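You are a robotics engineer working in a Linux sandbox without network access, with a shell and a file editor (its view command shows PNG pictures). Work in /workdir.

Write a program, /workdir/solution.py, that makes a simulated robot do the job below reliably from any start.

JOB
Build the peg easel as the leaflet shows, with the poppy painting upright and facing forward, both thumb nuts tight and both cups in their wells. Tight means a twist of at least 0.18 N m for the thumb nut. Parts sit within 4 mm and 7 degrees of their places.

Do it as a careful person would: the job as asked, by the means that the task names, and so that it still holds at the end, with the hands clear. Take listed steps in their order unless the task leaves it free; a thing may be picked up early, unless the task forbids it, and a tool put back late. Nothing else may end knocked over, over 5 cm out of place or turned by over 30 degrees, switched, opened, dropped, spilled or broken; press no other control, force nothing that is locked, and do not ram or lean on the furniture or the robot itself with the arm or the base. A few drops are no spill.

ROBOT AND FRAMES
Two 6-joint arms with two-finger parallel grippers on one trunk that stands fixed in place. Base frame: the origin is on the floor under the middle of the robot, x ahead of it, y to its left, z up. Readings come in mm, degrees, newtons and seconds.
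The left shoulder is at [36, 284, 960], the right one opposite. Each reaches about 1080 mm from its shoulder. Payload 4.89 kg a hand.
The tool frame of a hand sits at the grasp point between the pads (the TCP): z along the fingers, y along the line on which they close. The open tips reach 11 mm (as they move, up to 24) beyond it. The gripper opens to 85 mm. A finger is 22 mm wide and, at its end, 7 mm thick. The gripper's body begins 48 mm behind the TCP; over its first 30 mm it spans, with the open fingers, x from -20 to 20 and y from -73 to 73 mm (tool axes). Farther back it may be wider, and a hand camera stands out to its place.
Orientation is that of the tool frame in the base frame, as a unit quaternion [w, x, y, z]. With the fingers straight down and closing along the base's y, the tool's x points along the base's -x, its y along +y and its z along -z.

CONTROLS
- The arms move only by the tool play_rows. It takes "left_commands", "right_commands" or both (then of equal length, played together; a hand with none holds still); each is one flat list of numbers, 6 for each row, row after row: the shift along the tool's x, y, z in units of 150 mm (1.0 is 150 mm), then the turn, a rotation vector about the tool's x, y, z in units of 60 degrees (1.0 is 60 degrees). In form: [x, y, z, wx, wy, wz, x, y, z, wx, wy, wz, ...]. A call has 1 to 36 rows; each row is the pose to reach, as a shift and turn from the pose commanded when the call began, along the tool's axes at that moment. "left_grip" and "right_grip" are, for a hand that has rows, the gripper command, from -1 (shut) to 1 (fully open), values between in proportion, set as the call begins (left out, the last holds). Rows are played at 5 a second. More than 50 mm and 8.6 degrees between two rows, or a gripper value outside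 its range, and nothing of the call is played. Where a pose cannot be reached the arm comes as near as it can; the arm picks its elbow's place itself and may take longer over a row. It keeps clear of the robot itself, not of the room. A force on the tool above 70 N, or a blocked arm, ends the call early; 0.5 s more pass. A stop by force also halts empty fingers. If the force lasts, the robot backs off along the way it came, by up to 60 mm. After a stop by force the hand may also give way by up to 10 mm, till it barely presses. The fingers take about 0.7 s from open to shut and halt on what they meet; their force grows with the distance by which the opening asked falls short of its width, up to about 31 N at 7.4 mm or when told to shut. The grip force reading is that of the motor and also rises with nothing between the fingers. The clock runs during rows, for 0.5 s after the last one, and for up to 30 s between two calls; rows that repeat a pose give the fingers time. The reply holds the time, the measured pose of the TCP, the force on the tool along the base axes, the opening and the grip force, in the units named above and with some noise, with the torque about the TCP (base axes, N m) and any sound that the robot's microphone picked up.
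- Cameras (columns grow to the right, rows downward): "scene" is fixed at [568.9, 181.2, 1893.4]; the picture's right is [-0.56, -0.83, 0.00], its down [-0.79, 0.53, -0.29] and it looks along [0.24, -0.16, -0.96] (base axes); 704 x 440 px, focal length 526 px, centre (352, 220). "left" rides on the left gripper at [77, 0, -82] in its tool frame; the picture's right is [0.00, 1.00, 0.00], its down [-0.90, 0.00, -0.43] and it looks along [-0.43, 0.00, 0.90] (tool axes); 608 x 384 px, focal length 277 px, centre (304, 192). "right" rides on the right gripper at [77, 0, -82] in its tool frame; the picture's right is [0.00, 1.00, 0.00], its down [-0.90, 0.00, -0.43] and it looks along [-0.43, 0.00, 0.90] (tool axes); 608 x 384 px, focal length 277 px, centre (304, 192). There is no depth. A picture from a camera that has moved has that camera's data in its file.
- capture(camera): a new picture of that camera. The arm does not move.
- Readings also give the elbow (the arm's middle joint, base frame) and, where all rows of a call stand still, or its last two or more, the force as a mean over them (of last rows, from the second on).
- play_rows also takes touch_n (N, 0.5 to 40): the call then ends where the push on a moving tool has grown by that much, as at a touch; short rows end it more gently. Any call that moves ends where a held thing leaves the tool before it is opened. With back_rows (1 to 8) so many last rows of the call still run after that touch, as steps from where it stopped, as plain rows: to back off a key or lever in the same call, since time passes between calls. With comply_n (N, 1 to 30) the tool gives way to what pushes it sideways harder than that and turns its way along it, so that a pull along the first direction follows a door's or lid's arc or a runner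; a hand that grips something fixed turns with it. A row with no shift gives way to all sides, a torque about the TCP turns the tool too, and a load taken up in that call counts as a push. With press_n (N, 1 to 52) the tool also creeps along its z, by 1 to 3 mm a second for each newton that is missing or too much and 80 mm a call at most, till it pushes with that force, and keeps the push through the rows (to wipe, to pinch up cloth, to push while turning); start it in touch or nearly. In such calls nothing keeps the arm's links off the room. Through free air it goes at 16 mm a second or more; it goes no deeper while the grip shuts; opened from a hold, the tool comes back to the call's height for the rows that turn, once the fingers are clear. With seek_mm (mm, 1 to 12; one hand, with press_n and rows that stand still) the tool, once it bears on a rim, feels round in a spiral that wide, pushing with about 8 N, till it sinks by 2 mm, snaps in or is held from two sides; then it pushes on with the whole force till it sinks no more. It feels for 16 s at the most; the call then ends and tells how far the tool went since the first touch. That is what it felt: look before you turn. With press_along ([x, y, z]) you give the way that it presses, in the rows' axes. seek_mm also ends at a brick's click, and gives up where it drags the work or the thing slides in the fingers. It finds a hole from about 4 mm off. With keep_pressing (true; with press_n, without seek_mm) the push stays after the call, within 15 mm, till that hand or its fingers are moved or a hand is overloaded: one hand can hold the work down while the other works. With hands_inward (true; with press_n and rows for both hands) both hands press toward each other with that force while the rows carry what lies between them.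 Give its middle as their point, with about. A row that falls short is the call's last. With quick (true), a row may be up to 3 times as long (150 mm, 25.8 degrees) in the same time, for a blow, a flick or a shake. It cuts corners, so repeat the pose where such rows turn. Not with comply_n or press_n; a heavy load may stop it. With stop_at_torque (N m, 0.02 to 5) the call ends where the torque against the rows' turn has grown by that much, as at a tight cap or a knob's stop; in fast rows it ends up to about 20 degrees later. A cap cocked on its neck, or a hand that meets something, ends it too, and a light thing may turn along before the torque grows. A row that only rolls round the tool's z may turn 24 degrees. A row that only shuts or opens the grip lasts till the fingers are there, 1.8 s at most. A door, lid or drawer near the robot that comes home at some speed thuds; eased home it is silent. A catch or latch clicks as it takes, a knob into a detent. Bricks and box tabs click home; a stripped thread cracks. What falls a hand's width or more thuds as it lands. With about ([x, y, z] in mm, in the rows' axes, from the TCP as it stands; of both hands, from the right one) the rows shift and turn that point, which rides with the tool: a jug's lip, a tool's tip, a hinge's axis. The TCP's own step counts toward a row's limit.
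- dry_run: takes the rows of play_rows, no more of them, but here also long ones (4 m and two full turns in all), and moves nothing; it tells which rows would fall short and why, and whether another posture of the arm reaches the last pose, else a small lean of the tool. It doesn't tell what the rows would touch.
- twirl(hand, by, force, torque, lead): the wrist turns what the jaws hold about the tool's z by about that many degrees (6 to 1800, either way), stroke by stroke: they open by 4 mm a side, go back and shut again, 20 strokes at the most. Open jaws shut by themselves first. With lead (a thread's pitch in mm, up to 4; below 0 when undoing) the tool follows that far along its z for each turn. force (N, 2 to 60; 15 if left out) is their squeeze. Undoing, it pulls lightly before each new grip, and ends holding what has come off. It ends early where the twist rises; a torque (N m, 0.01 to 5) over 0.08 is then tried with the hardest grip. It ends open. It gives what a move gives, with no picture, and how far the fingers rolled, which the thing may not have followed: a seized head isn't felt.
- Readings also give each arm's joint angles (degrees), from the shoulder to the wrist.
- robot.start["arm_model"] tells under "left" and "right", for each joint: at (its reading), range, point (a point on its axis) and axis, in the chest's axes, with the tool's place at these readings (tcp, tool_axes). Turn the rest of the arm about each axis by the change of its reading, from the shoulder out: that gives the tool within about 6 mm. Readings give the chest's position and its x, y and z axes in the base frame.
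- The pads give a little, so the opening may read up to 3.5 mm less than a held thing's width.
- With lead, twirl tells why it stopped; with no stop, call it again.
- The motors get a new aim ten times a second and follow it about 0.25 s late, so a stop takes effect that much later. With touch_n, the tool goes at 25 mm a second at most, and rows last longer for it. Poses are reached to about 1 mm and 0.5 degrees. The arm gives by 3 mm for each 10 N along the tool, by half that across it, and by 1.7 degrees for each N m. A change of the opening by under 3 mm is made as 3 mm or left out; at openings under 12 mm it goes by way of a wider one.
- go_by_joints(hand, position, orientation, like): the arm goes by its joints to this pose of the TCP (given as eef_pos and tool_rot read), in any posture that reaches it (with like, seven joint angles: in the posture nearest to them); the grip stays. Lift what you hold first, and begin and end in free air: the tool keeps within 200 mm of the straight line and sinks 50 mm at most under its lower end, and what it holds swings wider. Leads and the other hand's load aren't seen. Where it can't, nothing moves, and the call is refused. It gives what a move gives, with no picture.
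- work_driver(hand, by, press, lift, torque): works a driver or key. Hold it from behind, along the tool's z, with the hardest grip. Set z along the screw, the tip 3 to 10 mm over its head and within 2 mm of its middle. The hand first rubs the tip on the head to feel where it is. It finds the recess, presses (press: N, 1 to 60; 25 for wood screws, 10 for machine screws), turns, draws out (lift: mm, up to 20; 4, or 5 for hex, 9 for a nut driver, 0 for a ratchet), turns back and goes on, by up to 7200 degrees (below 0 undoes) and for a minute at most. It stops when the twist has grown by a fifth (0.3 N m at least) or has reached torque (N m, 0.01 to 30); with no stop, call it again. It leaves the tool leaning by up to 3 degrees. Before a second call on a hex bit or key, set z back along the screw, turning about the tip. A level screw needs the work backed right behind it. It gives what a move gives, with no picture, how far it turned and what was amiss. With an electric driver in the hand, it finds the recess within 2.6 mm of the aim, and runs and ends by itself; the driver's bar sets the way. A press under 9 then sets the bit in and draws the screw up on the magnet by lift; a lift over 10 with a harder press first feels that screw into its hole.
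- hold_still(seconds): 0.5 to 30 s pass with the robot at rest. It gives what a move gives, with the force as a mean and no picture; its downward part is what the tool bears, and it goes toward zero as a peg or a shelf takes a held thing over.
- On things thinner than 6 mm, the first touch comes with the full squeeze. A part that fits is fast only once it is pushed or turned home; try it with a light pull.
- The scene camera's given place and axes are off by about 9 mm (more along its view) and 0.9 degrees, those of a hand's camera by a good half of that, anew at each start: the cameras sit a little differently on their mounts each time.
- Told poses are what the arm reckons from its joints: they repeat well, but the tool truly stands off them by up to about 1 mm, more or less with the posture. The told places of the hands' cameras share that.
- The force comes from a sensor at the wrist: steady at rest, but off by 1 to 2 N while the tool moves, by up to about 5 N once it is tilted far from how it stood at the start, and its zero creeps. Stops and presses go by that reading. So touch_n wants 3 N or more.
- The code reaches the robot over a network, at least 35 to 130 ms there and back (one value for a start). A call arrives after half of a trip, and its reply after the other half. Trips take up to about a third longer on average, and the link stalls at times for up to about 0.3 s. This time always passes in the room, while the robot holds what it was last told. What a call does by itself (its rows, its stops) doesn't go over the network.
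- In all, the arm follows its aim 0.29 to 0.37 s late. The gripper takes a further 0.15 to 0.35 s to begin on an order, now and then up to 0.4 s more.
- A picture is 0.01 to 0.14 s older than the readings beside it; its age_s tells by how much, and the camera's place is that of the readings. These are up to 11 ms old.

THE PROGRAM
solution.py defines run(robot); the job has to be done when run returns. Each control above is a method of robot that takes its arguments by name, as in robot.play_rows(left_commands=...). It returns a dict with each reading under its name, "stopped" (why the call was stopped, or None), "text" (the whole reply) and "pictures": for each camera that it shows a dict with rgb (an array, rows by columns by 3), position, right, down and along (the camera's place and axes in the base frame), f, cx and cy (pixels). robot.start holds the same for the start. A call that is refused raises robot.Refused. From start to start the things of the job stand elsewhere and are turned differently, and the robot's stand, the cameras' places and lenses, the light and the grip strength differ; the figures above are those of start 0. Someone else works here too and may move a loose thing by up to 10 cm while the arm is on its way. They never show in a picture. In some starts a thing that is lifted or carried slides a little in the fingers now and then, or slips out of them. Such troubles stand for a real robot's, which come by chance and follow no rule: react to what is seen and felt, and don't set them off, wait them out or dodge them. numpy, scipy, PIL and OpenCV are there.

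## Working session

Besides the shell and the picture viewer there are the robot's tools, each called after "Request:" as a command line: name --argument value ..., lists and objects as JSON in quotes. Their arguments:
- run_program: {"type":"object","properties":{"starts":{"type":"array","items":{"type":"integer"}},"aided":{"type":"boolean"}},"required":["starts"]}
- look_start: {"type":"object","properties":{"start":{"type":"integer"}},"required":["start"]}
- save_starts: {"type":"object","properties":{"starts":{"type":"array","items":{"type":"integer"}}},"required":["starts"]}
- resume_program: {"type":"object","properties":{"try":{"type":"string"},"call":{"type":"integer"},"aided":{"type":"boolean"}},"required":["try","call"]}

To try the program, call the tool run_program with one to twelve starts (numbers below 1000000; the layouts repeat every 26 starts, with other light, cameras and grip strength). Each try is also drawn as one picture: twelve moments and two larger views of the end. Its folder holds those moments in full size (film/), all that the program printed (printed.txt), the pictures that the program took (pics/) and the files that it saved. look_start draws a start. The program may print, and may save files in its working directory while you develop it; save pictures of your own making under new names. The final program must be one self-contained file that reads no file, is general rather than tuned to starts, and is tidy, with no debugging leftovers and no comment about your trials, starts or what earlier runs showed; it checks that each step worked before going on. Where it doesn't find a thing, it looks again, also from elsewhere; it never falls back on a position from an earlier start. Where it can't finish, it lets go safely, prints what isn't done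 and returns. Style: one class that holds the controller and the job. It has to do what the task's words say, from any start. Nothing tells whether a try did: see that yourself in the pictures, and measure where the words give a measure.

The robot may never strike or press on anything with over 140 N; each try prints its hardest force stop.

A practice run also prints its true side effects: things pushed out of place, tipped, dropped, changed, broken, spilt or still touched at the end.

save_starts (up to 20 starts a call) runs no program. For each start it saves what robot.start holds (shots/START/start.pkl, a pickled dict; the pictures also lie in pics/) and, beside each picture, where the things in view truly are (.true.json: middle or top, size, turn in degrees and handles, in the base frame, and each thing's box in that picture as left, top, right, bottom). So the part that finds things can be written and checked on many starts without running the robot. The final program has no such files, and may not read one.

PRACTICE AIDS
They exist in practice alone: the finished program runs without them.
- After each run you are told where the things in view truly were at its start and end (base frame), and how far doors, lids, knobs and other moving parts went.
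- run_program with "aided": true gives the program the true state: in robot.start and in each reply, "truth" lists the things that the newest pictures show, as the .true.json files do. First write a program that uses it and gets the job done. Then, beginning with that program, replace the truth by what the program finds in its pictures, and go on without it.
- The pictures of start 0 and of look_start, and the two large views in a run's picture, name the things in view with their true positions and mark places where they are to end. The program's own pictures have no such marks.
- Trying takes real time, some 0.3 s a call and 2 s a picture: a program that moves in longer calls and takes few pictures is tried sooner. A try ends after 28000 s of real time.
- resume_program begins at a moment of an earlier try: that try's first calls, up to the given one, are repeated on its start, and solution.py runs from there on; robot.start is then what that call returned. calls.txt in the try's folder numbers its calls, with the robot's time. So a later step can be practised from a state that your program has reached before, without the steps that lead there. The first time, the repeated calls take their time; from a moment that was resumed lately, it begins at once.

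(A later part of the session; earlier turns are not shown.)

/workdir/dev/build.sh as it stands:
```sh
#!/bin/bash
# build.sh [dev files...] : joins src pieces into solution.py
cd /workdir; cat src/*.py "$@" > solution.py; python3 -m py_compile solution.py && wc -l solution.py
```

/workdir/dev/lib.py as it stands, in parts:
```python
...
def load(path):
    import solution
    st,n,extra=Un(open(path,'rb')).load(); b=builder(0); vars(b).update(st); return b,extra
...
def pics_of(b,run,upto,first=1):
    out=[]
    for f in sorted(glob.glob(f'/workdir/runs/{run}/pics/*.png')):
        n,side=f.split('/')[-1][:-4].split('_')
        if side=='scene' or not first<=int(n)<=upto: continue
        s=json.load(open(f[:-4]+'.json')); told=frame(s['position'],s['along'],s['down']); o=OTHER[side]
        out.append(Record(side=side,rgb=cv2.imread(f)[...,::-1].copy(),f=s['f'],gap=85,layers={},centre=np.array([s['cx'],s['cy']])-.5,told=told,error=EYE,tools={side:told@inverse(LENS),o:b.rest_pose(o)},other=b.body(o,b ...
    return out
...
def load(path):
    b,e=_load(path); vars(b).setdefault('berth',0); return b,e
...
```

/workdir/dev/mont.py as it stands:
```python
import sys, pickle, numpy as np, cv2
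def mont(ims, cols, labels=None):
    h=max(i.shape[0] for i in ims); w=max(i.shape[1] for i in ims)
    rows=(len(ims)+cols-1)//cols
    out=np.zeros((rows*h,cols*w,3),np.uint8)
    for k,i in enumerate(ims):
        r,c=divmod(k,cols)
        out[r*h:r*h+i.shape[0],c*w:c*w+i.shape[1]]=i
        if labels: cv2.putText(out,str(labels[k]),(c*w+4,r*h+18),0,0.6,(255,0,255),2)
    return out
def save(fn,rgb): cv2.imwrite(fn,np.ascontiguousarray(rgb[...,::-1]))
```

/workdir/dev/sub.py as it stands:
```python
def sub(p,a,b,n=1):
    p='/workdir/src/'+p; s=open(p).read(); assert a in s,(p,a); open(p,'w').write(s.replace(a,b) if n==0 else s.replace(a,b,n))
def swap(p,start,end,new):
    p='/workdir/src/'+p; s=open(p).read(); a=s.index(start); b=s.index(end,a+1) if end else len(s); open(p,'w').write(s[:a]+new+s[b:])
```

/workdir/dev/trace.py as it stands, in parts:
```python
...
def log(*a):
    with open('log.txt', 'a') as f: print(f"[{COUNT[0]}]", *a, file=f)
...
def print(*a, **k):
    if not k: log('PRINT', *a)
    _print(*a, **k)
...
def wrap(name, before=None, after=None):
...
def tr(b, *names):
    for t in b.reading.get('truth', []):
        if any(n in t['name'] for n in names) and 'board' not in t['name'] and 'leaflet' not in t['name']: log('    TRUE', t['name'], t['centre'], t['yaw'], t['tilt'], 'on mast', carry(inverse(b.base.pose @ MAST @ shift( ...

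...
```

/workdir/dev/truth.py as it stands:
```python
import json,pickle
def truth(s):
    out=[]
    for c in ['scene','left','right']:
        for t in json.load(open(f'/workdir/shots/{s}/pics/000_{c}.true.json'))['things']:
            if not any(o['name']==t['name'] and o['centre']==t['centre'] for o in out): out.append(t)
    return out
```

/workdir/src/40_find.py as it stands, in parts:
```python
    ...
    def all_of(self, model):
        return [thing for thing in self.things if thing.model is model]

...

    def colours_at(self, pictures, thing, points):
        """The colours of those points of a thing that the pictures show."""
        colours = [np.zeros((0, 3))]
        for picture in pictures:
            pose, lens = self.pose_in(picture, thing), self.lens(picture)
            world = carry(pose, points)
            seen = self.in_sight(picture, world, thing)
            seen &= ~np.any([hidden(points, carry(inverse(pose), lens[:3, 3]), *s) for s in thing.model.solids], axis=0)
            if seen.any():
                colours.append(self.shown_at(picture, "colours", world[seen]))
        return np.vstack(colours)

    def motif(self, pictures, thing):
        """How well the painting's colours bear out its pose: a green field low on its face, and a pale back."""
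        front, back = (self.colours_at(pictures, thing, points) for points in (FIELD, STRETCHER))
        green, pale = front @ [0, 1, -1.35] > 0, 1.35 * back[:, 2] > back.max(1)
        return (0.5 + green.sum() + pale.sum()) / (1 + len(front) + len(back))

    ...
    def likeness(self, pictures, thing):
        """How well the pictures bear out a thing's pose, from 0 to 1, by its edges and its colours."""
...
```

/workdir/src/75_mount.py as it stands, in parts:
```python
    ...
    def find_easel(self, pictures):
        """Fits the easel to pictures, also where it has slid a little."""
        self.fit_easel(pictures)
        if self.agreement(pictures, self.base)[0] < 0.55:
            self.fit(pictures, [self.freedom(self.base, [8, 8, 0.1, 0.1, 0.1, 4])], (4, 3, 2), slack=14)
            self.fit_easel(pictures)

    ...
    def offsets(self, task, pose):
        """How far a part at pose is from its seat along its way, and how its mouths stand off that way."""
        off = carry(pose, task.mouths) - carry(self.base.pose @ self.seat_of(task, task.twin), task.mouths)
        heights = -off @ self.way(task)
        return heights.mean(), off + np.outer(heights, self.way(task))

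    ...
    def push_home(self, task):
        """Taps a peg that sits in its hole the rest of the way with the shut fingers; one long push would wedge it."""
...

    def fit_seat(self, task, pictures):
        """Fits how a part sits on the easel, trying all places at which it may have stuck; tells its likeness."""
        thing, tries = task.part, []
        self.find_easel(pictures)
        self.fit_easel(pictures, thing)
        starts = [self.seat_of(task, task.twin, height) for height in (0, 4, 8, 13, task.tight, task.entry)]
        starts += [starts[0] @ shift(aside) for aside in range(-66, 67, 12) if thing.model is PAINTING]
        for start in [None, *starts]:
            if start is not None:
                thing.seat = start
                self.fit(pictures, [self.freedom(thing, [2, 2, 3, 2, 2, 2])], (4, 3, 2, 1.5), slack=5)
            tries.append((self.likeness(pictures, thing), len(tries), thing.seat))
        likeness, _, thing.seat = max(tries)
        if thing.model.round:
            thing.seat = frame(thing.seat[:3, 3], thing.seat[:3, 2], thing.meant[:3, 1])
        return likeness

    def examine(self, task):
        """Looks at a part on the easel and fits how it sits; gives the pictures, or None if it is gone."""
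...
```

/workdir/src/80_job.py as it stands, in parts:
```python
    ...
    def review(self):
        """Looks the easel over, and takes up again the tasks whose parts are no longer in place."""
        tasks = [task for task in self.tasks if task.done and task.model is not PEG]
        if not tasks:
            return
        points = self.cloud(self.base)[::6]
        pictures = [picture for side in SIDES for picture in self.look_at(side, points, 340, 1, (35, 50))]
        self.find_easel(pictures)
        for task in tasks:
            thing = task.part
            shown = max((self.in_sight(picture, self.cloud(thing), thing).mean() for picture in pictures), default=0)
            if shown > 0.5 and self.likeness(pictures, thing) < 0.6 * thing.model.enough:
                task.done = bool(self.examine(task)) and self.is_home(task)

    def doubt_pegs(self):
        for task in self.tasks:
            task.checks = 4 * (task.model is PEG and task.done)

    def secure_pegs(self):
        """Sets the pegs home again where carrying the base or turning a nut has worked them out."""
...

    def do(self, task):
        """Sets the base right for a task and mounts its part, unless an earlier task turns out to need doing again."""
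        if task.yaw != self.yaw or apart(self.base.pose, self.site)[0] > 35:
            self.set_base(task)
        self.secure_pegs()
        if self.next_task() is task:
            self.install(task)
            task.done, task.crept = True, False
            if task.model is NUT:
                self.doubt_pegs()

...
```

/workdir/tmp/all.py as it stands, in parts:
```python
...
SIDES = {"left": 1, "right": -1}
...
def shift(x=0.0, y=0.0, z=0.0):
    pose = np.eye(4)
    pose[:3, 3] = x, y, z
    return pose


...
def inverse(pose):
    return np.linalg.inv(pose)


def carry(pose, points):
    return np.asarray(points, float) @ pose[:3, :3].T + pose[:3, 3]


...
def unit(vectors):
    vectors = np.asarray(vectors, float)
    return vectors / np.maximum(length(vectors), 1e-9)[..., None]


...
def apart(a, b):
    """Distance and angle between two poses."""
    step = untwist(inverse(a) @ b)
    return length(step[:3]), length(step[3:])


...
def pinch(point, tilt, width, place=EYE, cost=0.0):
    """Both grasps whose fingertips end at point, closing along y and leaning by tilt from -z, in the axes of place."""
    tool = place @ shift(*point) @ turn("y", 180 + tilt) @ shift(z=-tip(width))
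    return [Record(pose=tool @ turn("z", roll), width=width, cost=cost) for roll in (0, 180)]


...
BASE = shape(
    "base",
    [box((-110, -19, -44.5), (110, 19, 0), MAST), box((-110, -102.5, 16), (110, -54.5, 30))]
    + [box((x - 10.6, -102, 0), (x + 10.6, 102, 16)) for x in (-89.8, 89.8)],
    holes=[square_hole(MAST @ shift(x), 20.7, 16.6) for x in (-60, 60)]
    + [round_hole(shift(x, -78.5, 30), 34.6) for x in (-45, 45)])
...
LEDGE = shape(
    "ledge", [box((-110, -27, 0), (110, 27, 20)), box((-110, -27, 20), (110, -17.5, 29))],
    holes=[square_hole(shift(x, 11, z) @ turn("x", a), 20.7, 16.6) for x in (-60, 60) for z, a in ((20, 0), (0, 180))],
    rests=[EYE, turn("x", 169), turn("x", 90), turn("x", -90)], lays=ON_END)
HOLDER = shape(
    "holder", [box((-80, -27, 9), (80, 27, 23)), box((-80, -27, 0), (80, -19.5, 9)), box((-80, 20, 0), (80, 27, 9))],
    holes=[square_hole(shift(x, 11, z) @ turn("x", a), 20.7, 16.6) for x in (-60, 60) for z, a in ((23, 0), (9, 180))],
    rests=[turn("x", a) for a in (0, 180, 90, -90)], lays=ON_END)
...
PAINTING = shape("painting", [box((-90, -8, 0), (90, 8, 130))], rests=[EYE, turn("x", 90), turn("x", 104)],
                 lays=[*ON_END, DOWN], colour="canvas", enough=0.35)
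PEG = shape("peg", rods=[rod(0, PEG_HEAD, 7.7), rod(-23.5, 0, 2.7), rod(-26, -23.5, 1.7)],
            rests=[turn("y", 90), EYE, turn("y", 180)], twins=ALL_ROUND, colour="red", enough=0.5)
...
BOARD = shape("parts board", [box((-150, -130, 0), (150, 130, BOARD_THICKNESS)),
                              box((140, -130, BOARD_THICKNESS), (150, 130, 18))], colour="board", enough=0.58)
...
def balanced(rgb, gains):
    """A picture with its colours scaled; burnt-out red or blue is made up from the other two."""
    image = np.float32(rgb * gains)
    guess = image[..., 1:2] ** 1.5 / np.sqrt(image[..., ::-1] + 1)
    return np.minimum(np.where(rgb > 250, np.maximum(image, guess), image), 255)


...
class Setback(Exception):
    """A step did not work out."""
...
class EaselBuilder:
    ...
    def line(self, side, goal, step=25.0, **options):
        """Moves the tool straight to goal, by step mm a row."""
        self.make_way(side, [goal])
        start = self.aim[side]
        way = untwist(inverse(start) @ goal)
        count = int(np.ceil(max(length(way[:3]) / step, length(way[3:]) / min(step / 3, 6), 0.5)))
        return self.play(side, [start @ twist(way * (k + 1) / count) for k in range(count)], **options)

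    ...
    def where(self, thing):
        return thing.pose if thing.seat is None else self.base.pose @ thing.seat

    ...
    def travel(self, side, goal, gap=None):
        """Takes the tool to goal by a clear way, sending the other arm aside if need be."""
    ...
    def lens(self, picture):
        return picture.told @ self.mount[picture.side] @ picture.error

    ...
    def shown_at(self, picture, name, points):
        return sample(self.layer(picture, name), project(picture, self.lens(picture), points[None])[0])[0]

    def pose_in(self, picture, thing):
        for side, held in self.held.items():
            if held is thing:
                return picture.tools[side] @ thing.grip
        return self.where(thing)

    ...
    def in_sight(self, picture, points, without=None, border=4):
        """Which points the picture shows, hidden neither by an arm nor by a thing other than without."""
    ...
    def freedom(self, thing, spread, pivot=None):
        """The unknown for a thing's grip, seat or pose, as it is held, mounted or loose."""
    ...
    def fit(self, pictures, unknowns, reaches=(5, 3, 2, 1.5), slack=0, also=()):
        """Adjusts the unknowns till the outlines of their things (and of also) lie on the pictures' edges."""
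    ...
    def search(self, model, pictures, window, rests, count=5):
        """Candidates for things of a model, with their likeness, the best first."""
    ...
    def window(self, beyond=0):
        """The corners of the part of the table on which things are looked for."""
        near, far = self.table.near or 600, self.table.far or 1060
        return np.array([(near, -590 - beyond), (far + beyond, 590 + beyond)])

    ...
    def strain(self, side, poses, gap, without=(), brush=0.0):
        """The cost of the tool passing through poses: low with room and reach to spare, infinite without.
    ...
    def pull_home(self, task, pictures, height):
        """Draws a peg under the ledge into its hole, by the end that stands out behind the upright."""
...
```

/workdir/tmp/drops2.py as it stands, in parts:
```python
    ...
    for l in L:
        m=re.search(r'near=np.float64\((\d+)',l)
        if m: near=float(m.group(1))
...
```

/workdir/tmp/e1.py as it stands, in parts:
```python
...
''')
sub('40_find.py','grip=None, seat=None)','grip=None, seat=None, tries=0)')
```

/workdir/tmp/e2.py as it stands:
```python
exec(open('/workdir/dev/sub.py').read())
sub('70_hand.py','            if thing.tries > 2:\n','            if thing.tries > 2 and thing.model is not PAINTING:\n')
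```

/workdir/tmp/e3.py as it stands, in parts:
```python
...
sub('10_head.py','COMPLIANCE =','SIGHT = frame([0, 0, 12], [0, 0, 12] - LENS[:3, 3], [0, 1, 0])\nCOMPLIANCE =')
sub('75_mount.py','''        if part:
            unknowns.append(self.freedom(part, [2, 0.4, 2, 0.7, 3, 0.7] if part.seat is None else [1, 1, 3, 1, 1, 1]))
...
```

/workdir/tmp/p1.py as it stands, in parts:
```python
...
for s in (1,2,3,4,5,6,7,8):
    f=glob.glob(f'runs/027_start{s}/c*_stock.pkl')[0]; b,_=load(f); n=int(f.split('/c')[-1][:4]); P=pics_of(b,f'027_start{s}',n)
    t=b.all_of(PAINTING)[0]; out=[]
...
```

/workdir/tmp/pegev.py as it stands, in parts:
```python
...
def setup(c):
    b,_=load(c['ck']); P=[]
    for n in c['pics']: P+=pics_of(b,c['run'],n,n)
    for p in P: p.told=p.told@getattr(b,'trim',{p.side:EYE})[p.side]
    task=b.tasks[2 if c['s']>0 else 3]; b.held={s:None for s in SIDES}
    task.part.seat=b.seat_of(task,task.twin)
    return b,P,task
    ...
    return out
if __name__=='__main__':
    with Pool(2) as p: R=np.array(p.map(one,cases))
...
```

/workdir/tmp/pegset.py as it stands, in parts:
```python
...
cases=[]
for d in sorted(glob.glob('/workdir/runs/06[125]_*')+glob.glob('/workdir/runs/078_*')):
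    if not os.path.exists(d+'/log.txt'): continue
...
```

View /workdir/runs/078_start2032/o0782_fit.jpg

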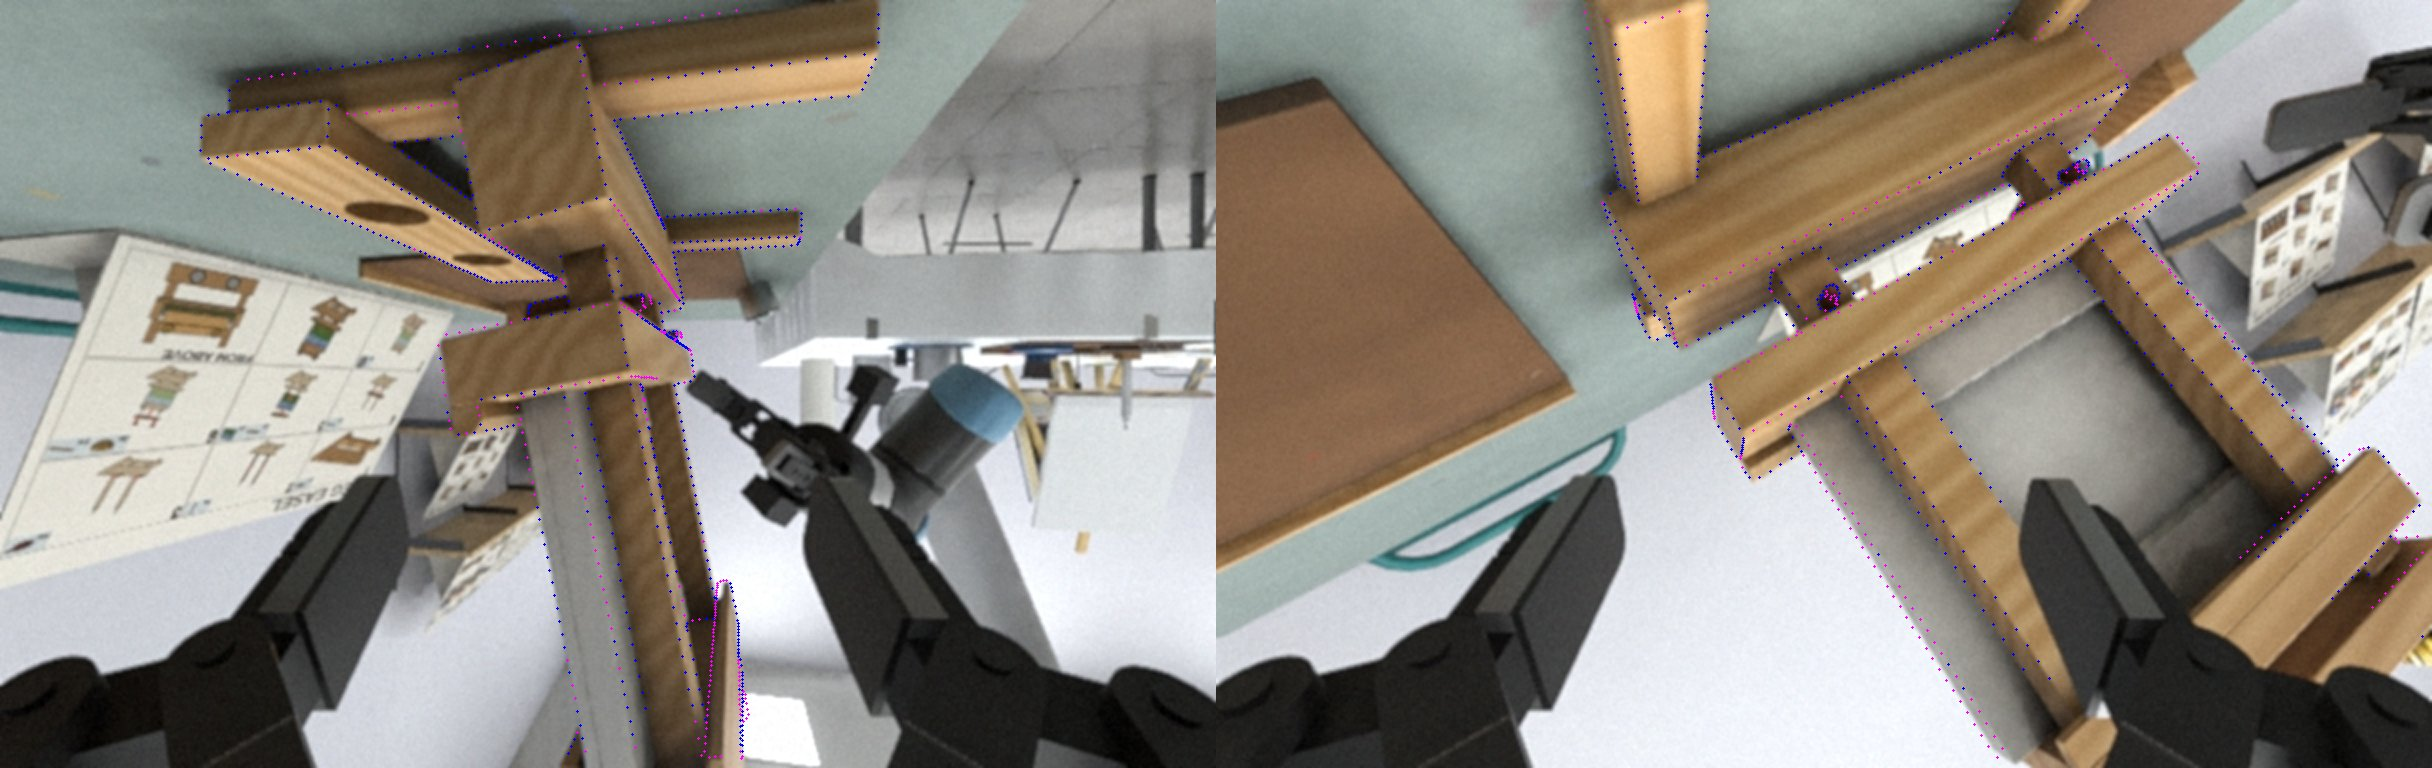

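```bash
cd /workdir; export OMP_NUM_THREADS=1 OPENBLAS_NUM_THREADS=1; cat > tmp/ed.py <<'E'
exec(open('/workdir/dev/sub.py').read())
swap('40_find.py','    def colours_at','    def motif','''    def colours_at(self, pictures, thing, points):
        """The colours of those points on the painting's face or back that the pictures show, not merely grazing."""
        colours = [np.zeros((0, 3))]
        for picture in pictures:
            pose = self.pose_in(picture, thing)
            world, sights = carry(pose, points), unit(carry(inverse(pose), self.lens(picture)[:3, 3]) - points)
            seen = self.in_sight(picture, world, thing) & (sights[:, 1] * np.sign(points[:, 1]) > 0.2)
            if seen.any():
                colours.append(self.shown_at(picture, "colours", world[seen]))
        return np.vstack(colours)

''')
sub('75_mount.py','''        for start in [None, *starts]:
            if start is not None:
                thing.seat = start
                self.fit(pictures, [self.freedom(thing, [2, 2, 3, 2, 2, 2])], (4, 3, 2, 1.5), slack=5)
            tries.append((self.likeness(pictures, thing), len(tries), thing.seat))
''','''        if thing.model is PEG:
            spread, tries = [0.5, 0.5, 3, 1, 1, 1], []
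        else:
            spread, tries = [2, 2, 3, 2, 2, 2], [(self.likeness(pictures, thing), 0, thing.seat)]
        for thing.seat in starts:
            self.fit(pictures, [self.freedom(thing, spread)], (4, 3, 2, 1.5), slack=5)
            tries.append((self.likeness(pictures, thing), len(tries), thing.seat))
''')
sub('75_mount.py','''        thing, tries = task.part, []
        self.find_easel(pictures)''','''        thing = task.part
        self.find_easel(pictures)''')
sub('75_mount.py','''    def fit_seat(self''','''    def push_aside(self, task, aside):
        """Pushes the painting, which stands aside mm off the middle of the ledge, back by its edge."""
        end, seat, plans = np.sign(aside), self.base.pose @ task.seat, []
        for side, tilt in product(SIDES, (90, 78, 66)):
            for push in pinch([end * (89.5 + 11 * np.cos(np.radians(tilt))), 0, 32], end * tilt, 0):
                path = [seat @ shift(off) @ push.pose for off in (aside + 45 * end, aside + 6 * end, 0)]
                plans.append((self.strain(side, path, 0, [task.part]) - tilt / 12, side, path))
        cost, side, path = min(plans, key=lambda plan: plan[0])
        if cost == np.inf:
            raise Setback("no hand can reach the edge of the painting")
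        self.travel(side, path[0], gap=0)
        if not self.line(side, path[1], step=8, touch_n=4):
            self.line(side, path[2], step=1, touch_n=4)
        self.line(side, path[0], step=12)
        task.part.seat = task.seat

    def fit_seat(self''')
swap('80_job.py','    def doubt_pegs','    def do(self','''    def doubt_parts(self):
        for task in self.tasks:
            task.checks = 4 * (task.done and (task.model is PEG or task.model is PAINTING))

    def secure_peg(self, task, pictures):
        covered = self.all_of(LEDGE)[0].seat is not None
        height = self.offsets(task, self.where(task.part))[0]
        task.crept = not pictures or height > 3.5
        if not pictures or not task.checks or not 1.5 < height < (6 if covered else task.entry):
            task.checks, task.done = 0, covered or not task.crept
        elif covered:
            self.pull_home(task, pictures, height)
        else:
            self.push_home(task)

    def secure_painting(self, task, pictures):
        aside = carry(inverse(task.seat) @ task.part.seat, PAINTING.middle)[0]
        task.crept = not pictures or abs(aside) > 3.5
        if pictures and task.checks and abs(aside) > 2:
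            self.push_aside(task, aside)
        else:
            task.checks = 0

    def secure_parts(self):
        """Sets pegs and painting right again where carrying the base or turning a nut has shifted them."""
        for task in self.tasks:
            secure = self.secure_peg if task.model is PEG else self.secure_painting
            while task.checks:
                task.checks -= 1
                secure(task, self.examine(task))

''')
sub('80_job.py','self.secure_pegs()','self.secure_parts()')
sub('80_job.py','self.doubt_pegs()','self.doubt_parts()',0)
E
python3 tmp/ed.py; awk 'length>120' src/*.py; cat > tmp/pegev2.py <<'E'
exec(open('/workdir/tmp/pegev.py').read().split('def one')[0])
def one(c):
    b,P,task=setup(c); t=task.part
    l=b.fit_seat(task,P); return [(b.offsets(task,b.where(t))[0],l)]
exec('if __name__'+open('/workdir/tmp/pegev.py').read().split('if __name__')[1])
E
python3 tmp/pegev2.py; cat tmp/fall1.py
```

```text
0 mean 0.18 sd 0.72 like [0.18 0.38 0.49 0.59]
    -3 1 [-0.4   0.08  0.6   1.3   2.08]
    1 2 [-0.26  0.12  0.87  2.01  2.9 ]
    2 3 [0.3 0.4 0.9 1.3 1.5 1.5 1.5 1.9 2.1 2.1 2.2 2.2 2.2 2.3 2.3 2.3 2.4 2.5 2.5 2.6 2.6 2.7 2.8 3.1 3.4]
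    3 30 [ 1.9  2.3  2.4  2.9  3.   3.   3.   3.5  3.7 23.1 24. ]
exec(open('/workdir/dev/lib.py').read())
ims=[]
for f in sorted(glob.glob('/workdir/runs/0[67]*/c*_case.pkl')):
    b,(P,T)=load(f); t=b.all_of(PAINTING)[0]; t0=time.time()
    c=b.middle(t)[:2]; window=np.clip([c-150,c+150],*b.window(90))
    C=b.candidates(t,P,window,5)
    print(f.split('/')[-2],'lost at',c,'true',T['centre'],T['yaw'],T['tilt'],round(time.time()-t0,1))
    for l,p in C[:5]: print('   ',round(l,2),carry(p,PAINTING.middle)-T['centre'],'yaw',round(yaw_of(p)),'tilt',round(angle(p[:3,2],UP)),'back up',p[2,1].round(2))
    if C: t.pose=C[0][1]; ims.append(np.hstack([cv2.resize(draw(b,p,[t],1),(380,240),interpolation=cv2.INTER_AREA) for p in P[:2]]))
while len(ims)%2: ims.append(ims[0]*0)
cv2.imwrite('/workdir/tmp/v1.png',np.vstack([np.hstack(ims[i:i+2]) for i in range(0,len(ims),2)])[...,::-1])
```

```bash
cd /workdir; export OMP_NUM_THREADS=1 OPENBLAS_NUM_THREADS=1; python3 tmp/fall1.py; cat > tmp/pst.py <<'E'
exec(open('/workdir/dev/lib.py').read())
from multiprocessing import Pool
def one(d):
    ck=glob.glob(d+'/c*_stock.pkl')[0]; b,_=load(ck); run=d.split('/')[-1]
    P=sorted(pics_of(b,run,45),key=lambda p:p.n)[:12]; n=int(ck.split('/')[-1][1:5]); P=[p for p in P if p.n<=n+3]
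    t=b.all_of(PAINTING)[0]; b.things=[x for x in b.things if x.model in (BASE,BOARD,LEDGE,HOLDER)] if 0 else [x for x in b.things if any(x.model is m for m in (BASE,BOARD,LEDGE,HOLDER))]
    F=b.search(PAINTING,P,b.window(),PAINTING.rests[:1],5)
    return run,len(P),[(round(l,2),tuple(np.round(apart(x.pose,t.pose)))) for l,x in F[:3]]
if __name__=='__main__':
    with Pool(2) as p:
        for r in p.map(one,sorted(glob.glob('/workdir/runs/06[25]_*')+glob.glob('/workdir/runs/078_*'))): print(str(r).replace('np.float64','').replace('np.float32',''))
E
time python3 tmp/pst.py
```

```text
066_start2020 lost at [ 866.47 -221.49] true [933.0, -246.0, 772.0] 152.0 93 2.3
    0.95 [ 1.01  0.54 -0.1 ] yaw -28 tilt 87 back up 0.98
    0.95 [ 1.01  0.54 -0.1 ] yaw 152 tilt 93 back up 0.98
    0.95 [ 1.01  0.54 -0.1 ] yaw -28 tilt 87 back up 0.98
    0.65 [19.88 -9.62 -4.39] yaw -28 tilt 87 back up 0.98
    0.64 [-18.11  10.84   4.14] yaw 152 tilt 93 back up 0.98
067_start2021 lost at [ 849.97 -286.5 ] true [842.0, -411.0, 762.0] 172.0 102 1.9
    0.84 [-0.75  0.41 -0.47] yaw 171 tilt 102 back up -0.98
    0.49 [-30.99   5.32   0.56] yaw 171 tilt 102 back up -0.98
    0.46 [ 7.33 50.05 12.28] yaw -10 tilt 75 back up -0.97
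    0.39 [-0.88  2.14 -6.99] yaw 171 tilt 85 back up 1.0
    0.39 [-0.88  2.14 -6.99] yaw -9 tilt 95 back up 1.0
068_start2022 lost at [749.85  10.22] true [908.0, -239.0, 777.0] -130.0 90 2.1
    0.15 [-271.8   333.97   26.97] yaw 173 tilt 3 back up 0.04
    0.08 [-86.22  98.84 -13.77] yaw -131 tilt 88 back up 1.0
    0.07 [-82.12 104.76   1.6 ] yaw 50 tilt 104 back up 0.97
    0.07 [-87.15  98.42 -15.09] yaw 51 tilt 90 back up 1.0
    0.05 [-119.94  103.13    1.62] yaw 128 tilt 111 back up 0.93
069_start2025 lost at [739.23  84.2 ] true [743.0, 49.0, 908.0] 96.0 12 2.3
    0.01 [-12.18 -33.35 -93.55] yaw -84 tilt 1 back up 0.01
070_start2027 lost at [ 815.63 -270.26] true [814.0, -262.0, 774.0] -170.0 104 1.5
    0.98 [-0.27  0.24  0.52] yaw -170 tilt 103 back up 0.97
    0.98 [-0.27  0.24  0.52] yaw -170 tilt 103 back up 0.97
    0.98 [-0.27  0.24  0.52] yaw -170 tilt 103 back up 0.97
    0.55 [21.45  4.17 -1.15] yaw -170 tilt 103 back up 0.97
    0.55 [21.45  4.17 -1.15] yaw 10 tilt 77 back up 0.97
071_start2028 lost at [780.29 -25.33] true [912.0, -254.0, 774.0] -29.0 79 2.7
    0.22 [  4.25 218.36  -4.19] yaw -93 tilt 92 back up -0.97
    0.21 [-90.82 252.64  36.09] yaw -91 tilt 4 back up -0.02
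    0.19 [-90.82 252.64  36.09] yaw 89 tilt 4 back up 0.02
    0.17 [-94.68 232.24  34.6 ] yaw -91 tilt 5 back up -0.07
    0.14 [  3.56 145.69   4.16] yaw -29 tilt 110 back up 0.94
('062_start1001', 10, [((0.85), ((0.0), (0.0))), ((0.35), ((6.0), (4.0))), ((0.26), ((0.0), (180.0)))])
('062_start2002', 10, [((0.84), ((0.0), (0.0))), ((0.35), ((51.0), (1.0))), ((0.31), ((53.0), (180.0)))])
('062_start2011', 10, [((0.85), ((3.0), (0.0))), ((0.74), ((29.0), (3.0))), ((0.04), ((29.0), (180.0)))])
('062_start2012', 10, [((0.88), ((1.0), (0.0))), ((0.4), ((47.0), (1.0))), ((0.38), ((19.0), (7.0)))])
('062_start2013', 10, [((0.87), ((5.0), (0.0))), ((0.49), ((27.0), (1.0))), ((0.03), ((26.0), (180.0)))])
('062_start2014', 10, [((0.41), ((2.0), (0.0))), ((0.25), ((38.0), (2.0))), ((0.15), ((38.0), (179.0)))])
('062_start2015', 10, [((0.89), ((2.0), (1.0))), ((0.47), ((22.0), (1.0))), ((0.43), ((17.0), (1.0)))])
('062_start2016', 10, [((0.88), ((0.0), (0.0))), ((0.39), ((38.0), (3.0))), ((0.3), ((16.0), (1.0)))])
('062_start2017', 10, [((0.88), ((1.0), (0.0))), ((0.47), ((19.0), (3.0))), ((0.05), ((1.0), (180.0)))])
('062_start2018', 12, [((0.27), ((60.0), (6.0))), ((0.22), ((45.0), (3.0))), ((0.14), ((79.0), (3.0)))])
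('062_start2019', 10, [((0.85), ((11.0), (3.0))), ((0.61), ((30.0), (3.0))), ((0.04), ((11.0), (180.0)))])
('062_start48', 10, [((0.9), ((4.0), (1.0))), ((0.04), ((4.0), (180.0))), ((0.03), ((28.0), (177.0)))])
('065_start2020', 10, [((0.12), ((549.0), (180.0))), ((0.06), ((32.0), (178.0))), ((0.06), ((549.0), (1.0)))])
('065_start2021', 10, [((0.86), ((1.0), (1.0))), ((0.86), ((1.0), (1.0))), ((0.06), ((37.0), (176.0)))])
('065_start2022', 10, [((0.9), ((0.0), (0.0))), ((0.47), ((9.0), (3.0))), ((0.14), ((0.0), (180.0)))])
('065_start2023', 10, [((0.85), ((0.0), (0.0))), ((0.42), ((14.0), (2.0))), ((0.23), ((14.0), (180.0)))])
('065_start2024', 10, [((0.89), ((5.0), (1.0))), ((0.74), ((29.0), (1.0))), ((0.08), ((29.0), (180.0)))])
('065_start2025', 10, [((0.84), ((1.0), (0.0))), ((0.4), ((25.0), (3.0))), ((0.28), ((45.0), (0.0)))])
('065_start2026', 10, [((0.87), ((1.0), (0.0))), ((0.4), ((6.0), (5.0))), ((0.02), ((1.0), (180.0)))])
('065_start2027', 10, [((0.87), ((1.0), (0.0))), ((0.41), ((29.0), (4.0))), ((0.03), ((1.0), (180.0)))])
('065_start2028', 10, [((0.86), ((0.0), (0.0))), ((0.46), ((10.0), (3.0))), ((0.36), ((47.0), (1.0)))])
('065_start2029', 10, [((0.9), ((1.0), (0.0))), ((0.42), ((28.0), (4.0))), ((0.36), ((24.0), (2.0)))])
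('065_start2030', 12, [])
('065_start5011', 10, [((0.82), ((1.0), (0.0))), ((0.45), ((26.0), (0.0))), ((0.04), ((57.0), (180.0)))])
('078_start2031', 10, [((0.88), ((1.0), (0.0))), ((0.45), ((27.0), (2.0))), ((0.03), ((31.0), (180.0)))])
('078_start2032', 10, [((0.86), ((0.0), (0.0))), ((0.48), ((22.0), (2.0))), ((0.38), ((20.0), (2.0)))])
('078_start2033', 10, [((0.85), ((2.0), (0.0))), ((0.59), ((28.0), (3.0))), ((0.05), ((2.0), (180.0)))])
('078_start2034', 10, [((0.85), ((1.0), (0.0))), ((0.38), ((22.0), (5.0))), ((0.26), ((1.0), (180.0)))])
('078_start2035', 10, [((0.84), ((1.0), (0.0))), ((0.41), ((22.0), (1.0))), ((0.25), ((1.0), (180.0)))])
('078_start2036', 12, [((0.85), ((1.0), (0.0))), ((0.28), ((1.0), (180.0))), ((0.12), ((510.0), (177.0)))])
('078_start2037', 10, [((0.86), ((4.0), (1.0))), ((0.06), ((4.0), (180.0)))])
('078_start2038', 10, [((0.87), ((0.0), (0.0))), ((0.3), ((19.0), (1.0))), ((0.23), ((32.0), (4.0)))])
('078_start2039', 10, [((0.86), ((2.0), (1.0))), ((0.47), ((28.0), (2.0))), ((0.04), ((24.0), (180.0)))])
('078_start2040', 12, [((0.16), ((544.0), (178.0))), ((0.15), ((544.0), (4.0))), ((0.12), ((546.0), (178.0)))])
('078_start2041', 10, [((0.87), ((1.0), (0.0))), ((0.4), ((26.0), (1.0))), ((0.23), ((14.0), (3.0)))])
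('078_start2042', 10, [((0.89), ((1.0), (0.0))), ((0.46), ((61.0), (3.0))), ((0.44), ((41.0), (0.0)))])
real	0m23.521s
user	0m42.001s
sys	0m0.555s
```

```bash
cd /workdir; export OMP_NUM_THREADS=1 OPENBLAS_NUM_THREADS=1; sed 's/> 0.2)/> 0.0)/' -i src/40_find.py; grep -n "sights\[:, 1\]" src/40_find.py; python3 tmp/pst.py | grep "2014\|2018\|2020\|2030\|2040\|2036"; sed -i 's/np.sign(points\[:, 1\]) > 0.0)/np.sign(points[:, 1]) > 0.2)/' src/40_find.py; diff src/40_find.py tmp/src_bak10/40_find.py; for r in 062_start2014 062_start2018 065_start2020 065_start2030 078_start2040; do head -4 runs/$r/log.txt | cut -c1-250; done
```

```text
185:            seen = self.in_sight(picture, world, thing) & (sights[:, 1] * np.sign(points[:, 1]) > 0.0)
('062_start2014', 10, [((0.42), ((2.0), (1.0))), ((0.27), ((38.0), (2.0))), ((0.18), ((2.0), (180.0)))])
('062_start2018', 12, [((0.27), ((60.0), (6.0))), ((0.21), ((45.0), (3.0))), ((0.14), ((79.0), (3.0)))])
('065_start2020', 10, [((0.1), ((549.0), (180.0))), ((0.08), ((549.0), (1.0))), ((0.02), ((32.0), (178.0)))])
('065_start2030', 12, [])
('078_start2036', 12, [((0.85), ((1.0), (0.0))), ((0.35), ((1.0), (180.0))), ((0.1), ((510.0), (177.0)))])
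('078_start2040', 12, [((0.14), ((544.0), (178.0))), ((0.14), ((544.0), (4.0))), ((0.11), ((546.0), (178.0)))])
180c180
<         """The colours of those points on the painting's face or back that the pictures show, not merely grazing."""
---
>         """The colours of those points of a thing that the pictures show."""
183,185c183,186
<             pose = self.pose_in(picture, thing)
<             world, sights = carry(pose, points), unit(carry(inverse(pose), self.lens(picture)[:3, 3]) - points)
<             seen = self.in_sight(picture, world, thing) & (sights[:, 1] * np.sign(points[:, 1]) > 0.2)
---
>             pose, lens = self.pose_in(picture, thing), self.lens(picture)
>             world = carry(pose, points)
>             seen = self.in_sight(picture, world, thing)
>             seen &= ~np.any([hidden(points, carry(inverse(pose), lens[:3, 3]), *s) for s in thing.model.solids], axis=0)
[0] survey; known []
[28] stock namespace(height=740.0, near=np.float64(709.7211054395141), far=np.float64(1091.721105439514)) [array([-1.41,  3.69,  5.42, -0.1 ,  0.01, -0.24]), array([-0.72,  1.29, -4.39,  0.82,  0.21,  0.43])]
[28] === move base
[33] inspect right base [ 875.35 -130.62  769.4 ] yaw 9.3 tilt 0.2 like 0.93 2
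[0] survey; known []
[27] survey; known ['base', 'parts board', 'parts board', 'ledge', 'holder', 'upright', 'upright', 'rail', 'peg block', 'cup', 'cup', 'nut', 'nut', 'peg', 'peg']
[55] stock namespace(height=740.0, near=np.float64(710.5815307616128), far=np.float64(1088.5815307616128)) [array([ 0.33,  3.46, -1.69,  0.55,  0.02,  0.04]), array([ 3.36, -0.3 ,  3.92,  0.36, -0.23,  0.3 ])]
[55] === move base
[0] survey; known []
[28] stock namespace(height=740.0, near=np.float64(710.6175536305725), far=np.float64(1080.6175536305725)) [array([8.18, 1.41, 1.04, 0.24, 0.43, 0.5 ]), array([-4.48, -1.43,  1.34,  0.08,  0.36,  0.23])]
[28] === move base
[33] inspect right base [ 929.27 -140.08  769.4 ] yaw 6.7 tilt 0.0 like 0.93 2
[0] survey; known []
[28] survey; known ['base', 'parts board', 'parts board', 'ledge', 'holder', 'upright', 'upright', 'rail', 'peg block', 'cup', 'cup', 'nut', 'nut', 'peg', 'peg']
[55] stock namespace(height=740.0, near=np.float64(610.0795026934334), far=np.float64(980.0795026934334)) [array([ 0.71,  0.25,  9.92,  0.04, -0.01,  0.26]), array([ 0.48, -3.4 ,  6.58, -0.41,  0.23, -0.42])]
[55] === move base
[0] survey; known []
[28] survey; known ['base', 'parts board', 'parts board', 'ledge', 'holder', 'upright', 'upright', 'rail', 'peg block', 'cup', 'cup', 'nut', 'nut', 'peg', 'peg']
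[55] stock namespace(height=740.0, near=np.float64(709.150460719288), far=np.float64(1091.150460719288)) [array([-1.34, -1.27, -7.54,  0.13,  0.01, -0.42]), array([-0.86, -5.95, -3.29, -0.32,  0.08,  0.29])]
[55] === move base
```

```bash
cd /workdir; cat > dev/off.py <<'E'

# ======== practice: mounts the painting off centre on purpose
_install = EaselBuilder.install
def install(self, task):
    if task.model is not PAINTING: return _install(self, task)
    rng = np.random.default_rng(int(abs(np.sum(self.robot.start['pictures']['scene']['position']) * 1000)))
    seat, dx = task.seat, rng.choice([-1, 1]) * rng.uniform(3, 7); log('OFFSET', round(dx, 1))
    task.seat = seat @ shift(dx)
    try: _install(self, task)
    finally:
        task.seat = seat
        if task.part: task.part.meant = seat
EaselBuilder.install = install
E
cat >> dev/trace.py <<'E'
wrap('push_aside', before=lambda b, t, a: log('NUDGE', round(a, 1)))
def sp0(b, task, pictures):
    log('  aside', round(carry(inverse(task.seat) @ task.part.seat, PAINTING.middle)[0], 1), bool(pictures)); tr(b, 'ledge', 'holder')
wrap('secure_painting', before=sp0)
E
mkdir -p tmp/src_bak11; cp src/* tmp/src_bak11/; dev/build.sh dev/trace.py dev/off.py
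```

```text
2694 solution.py
```

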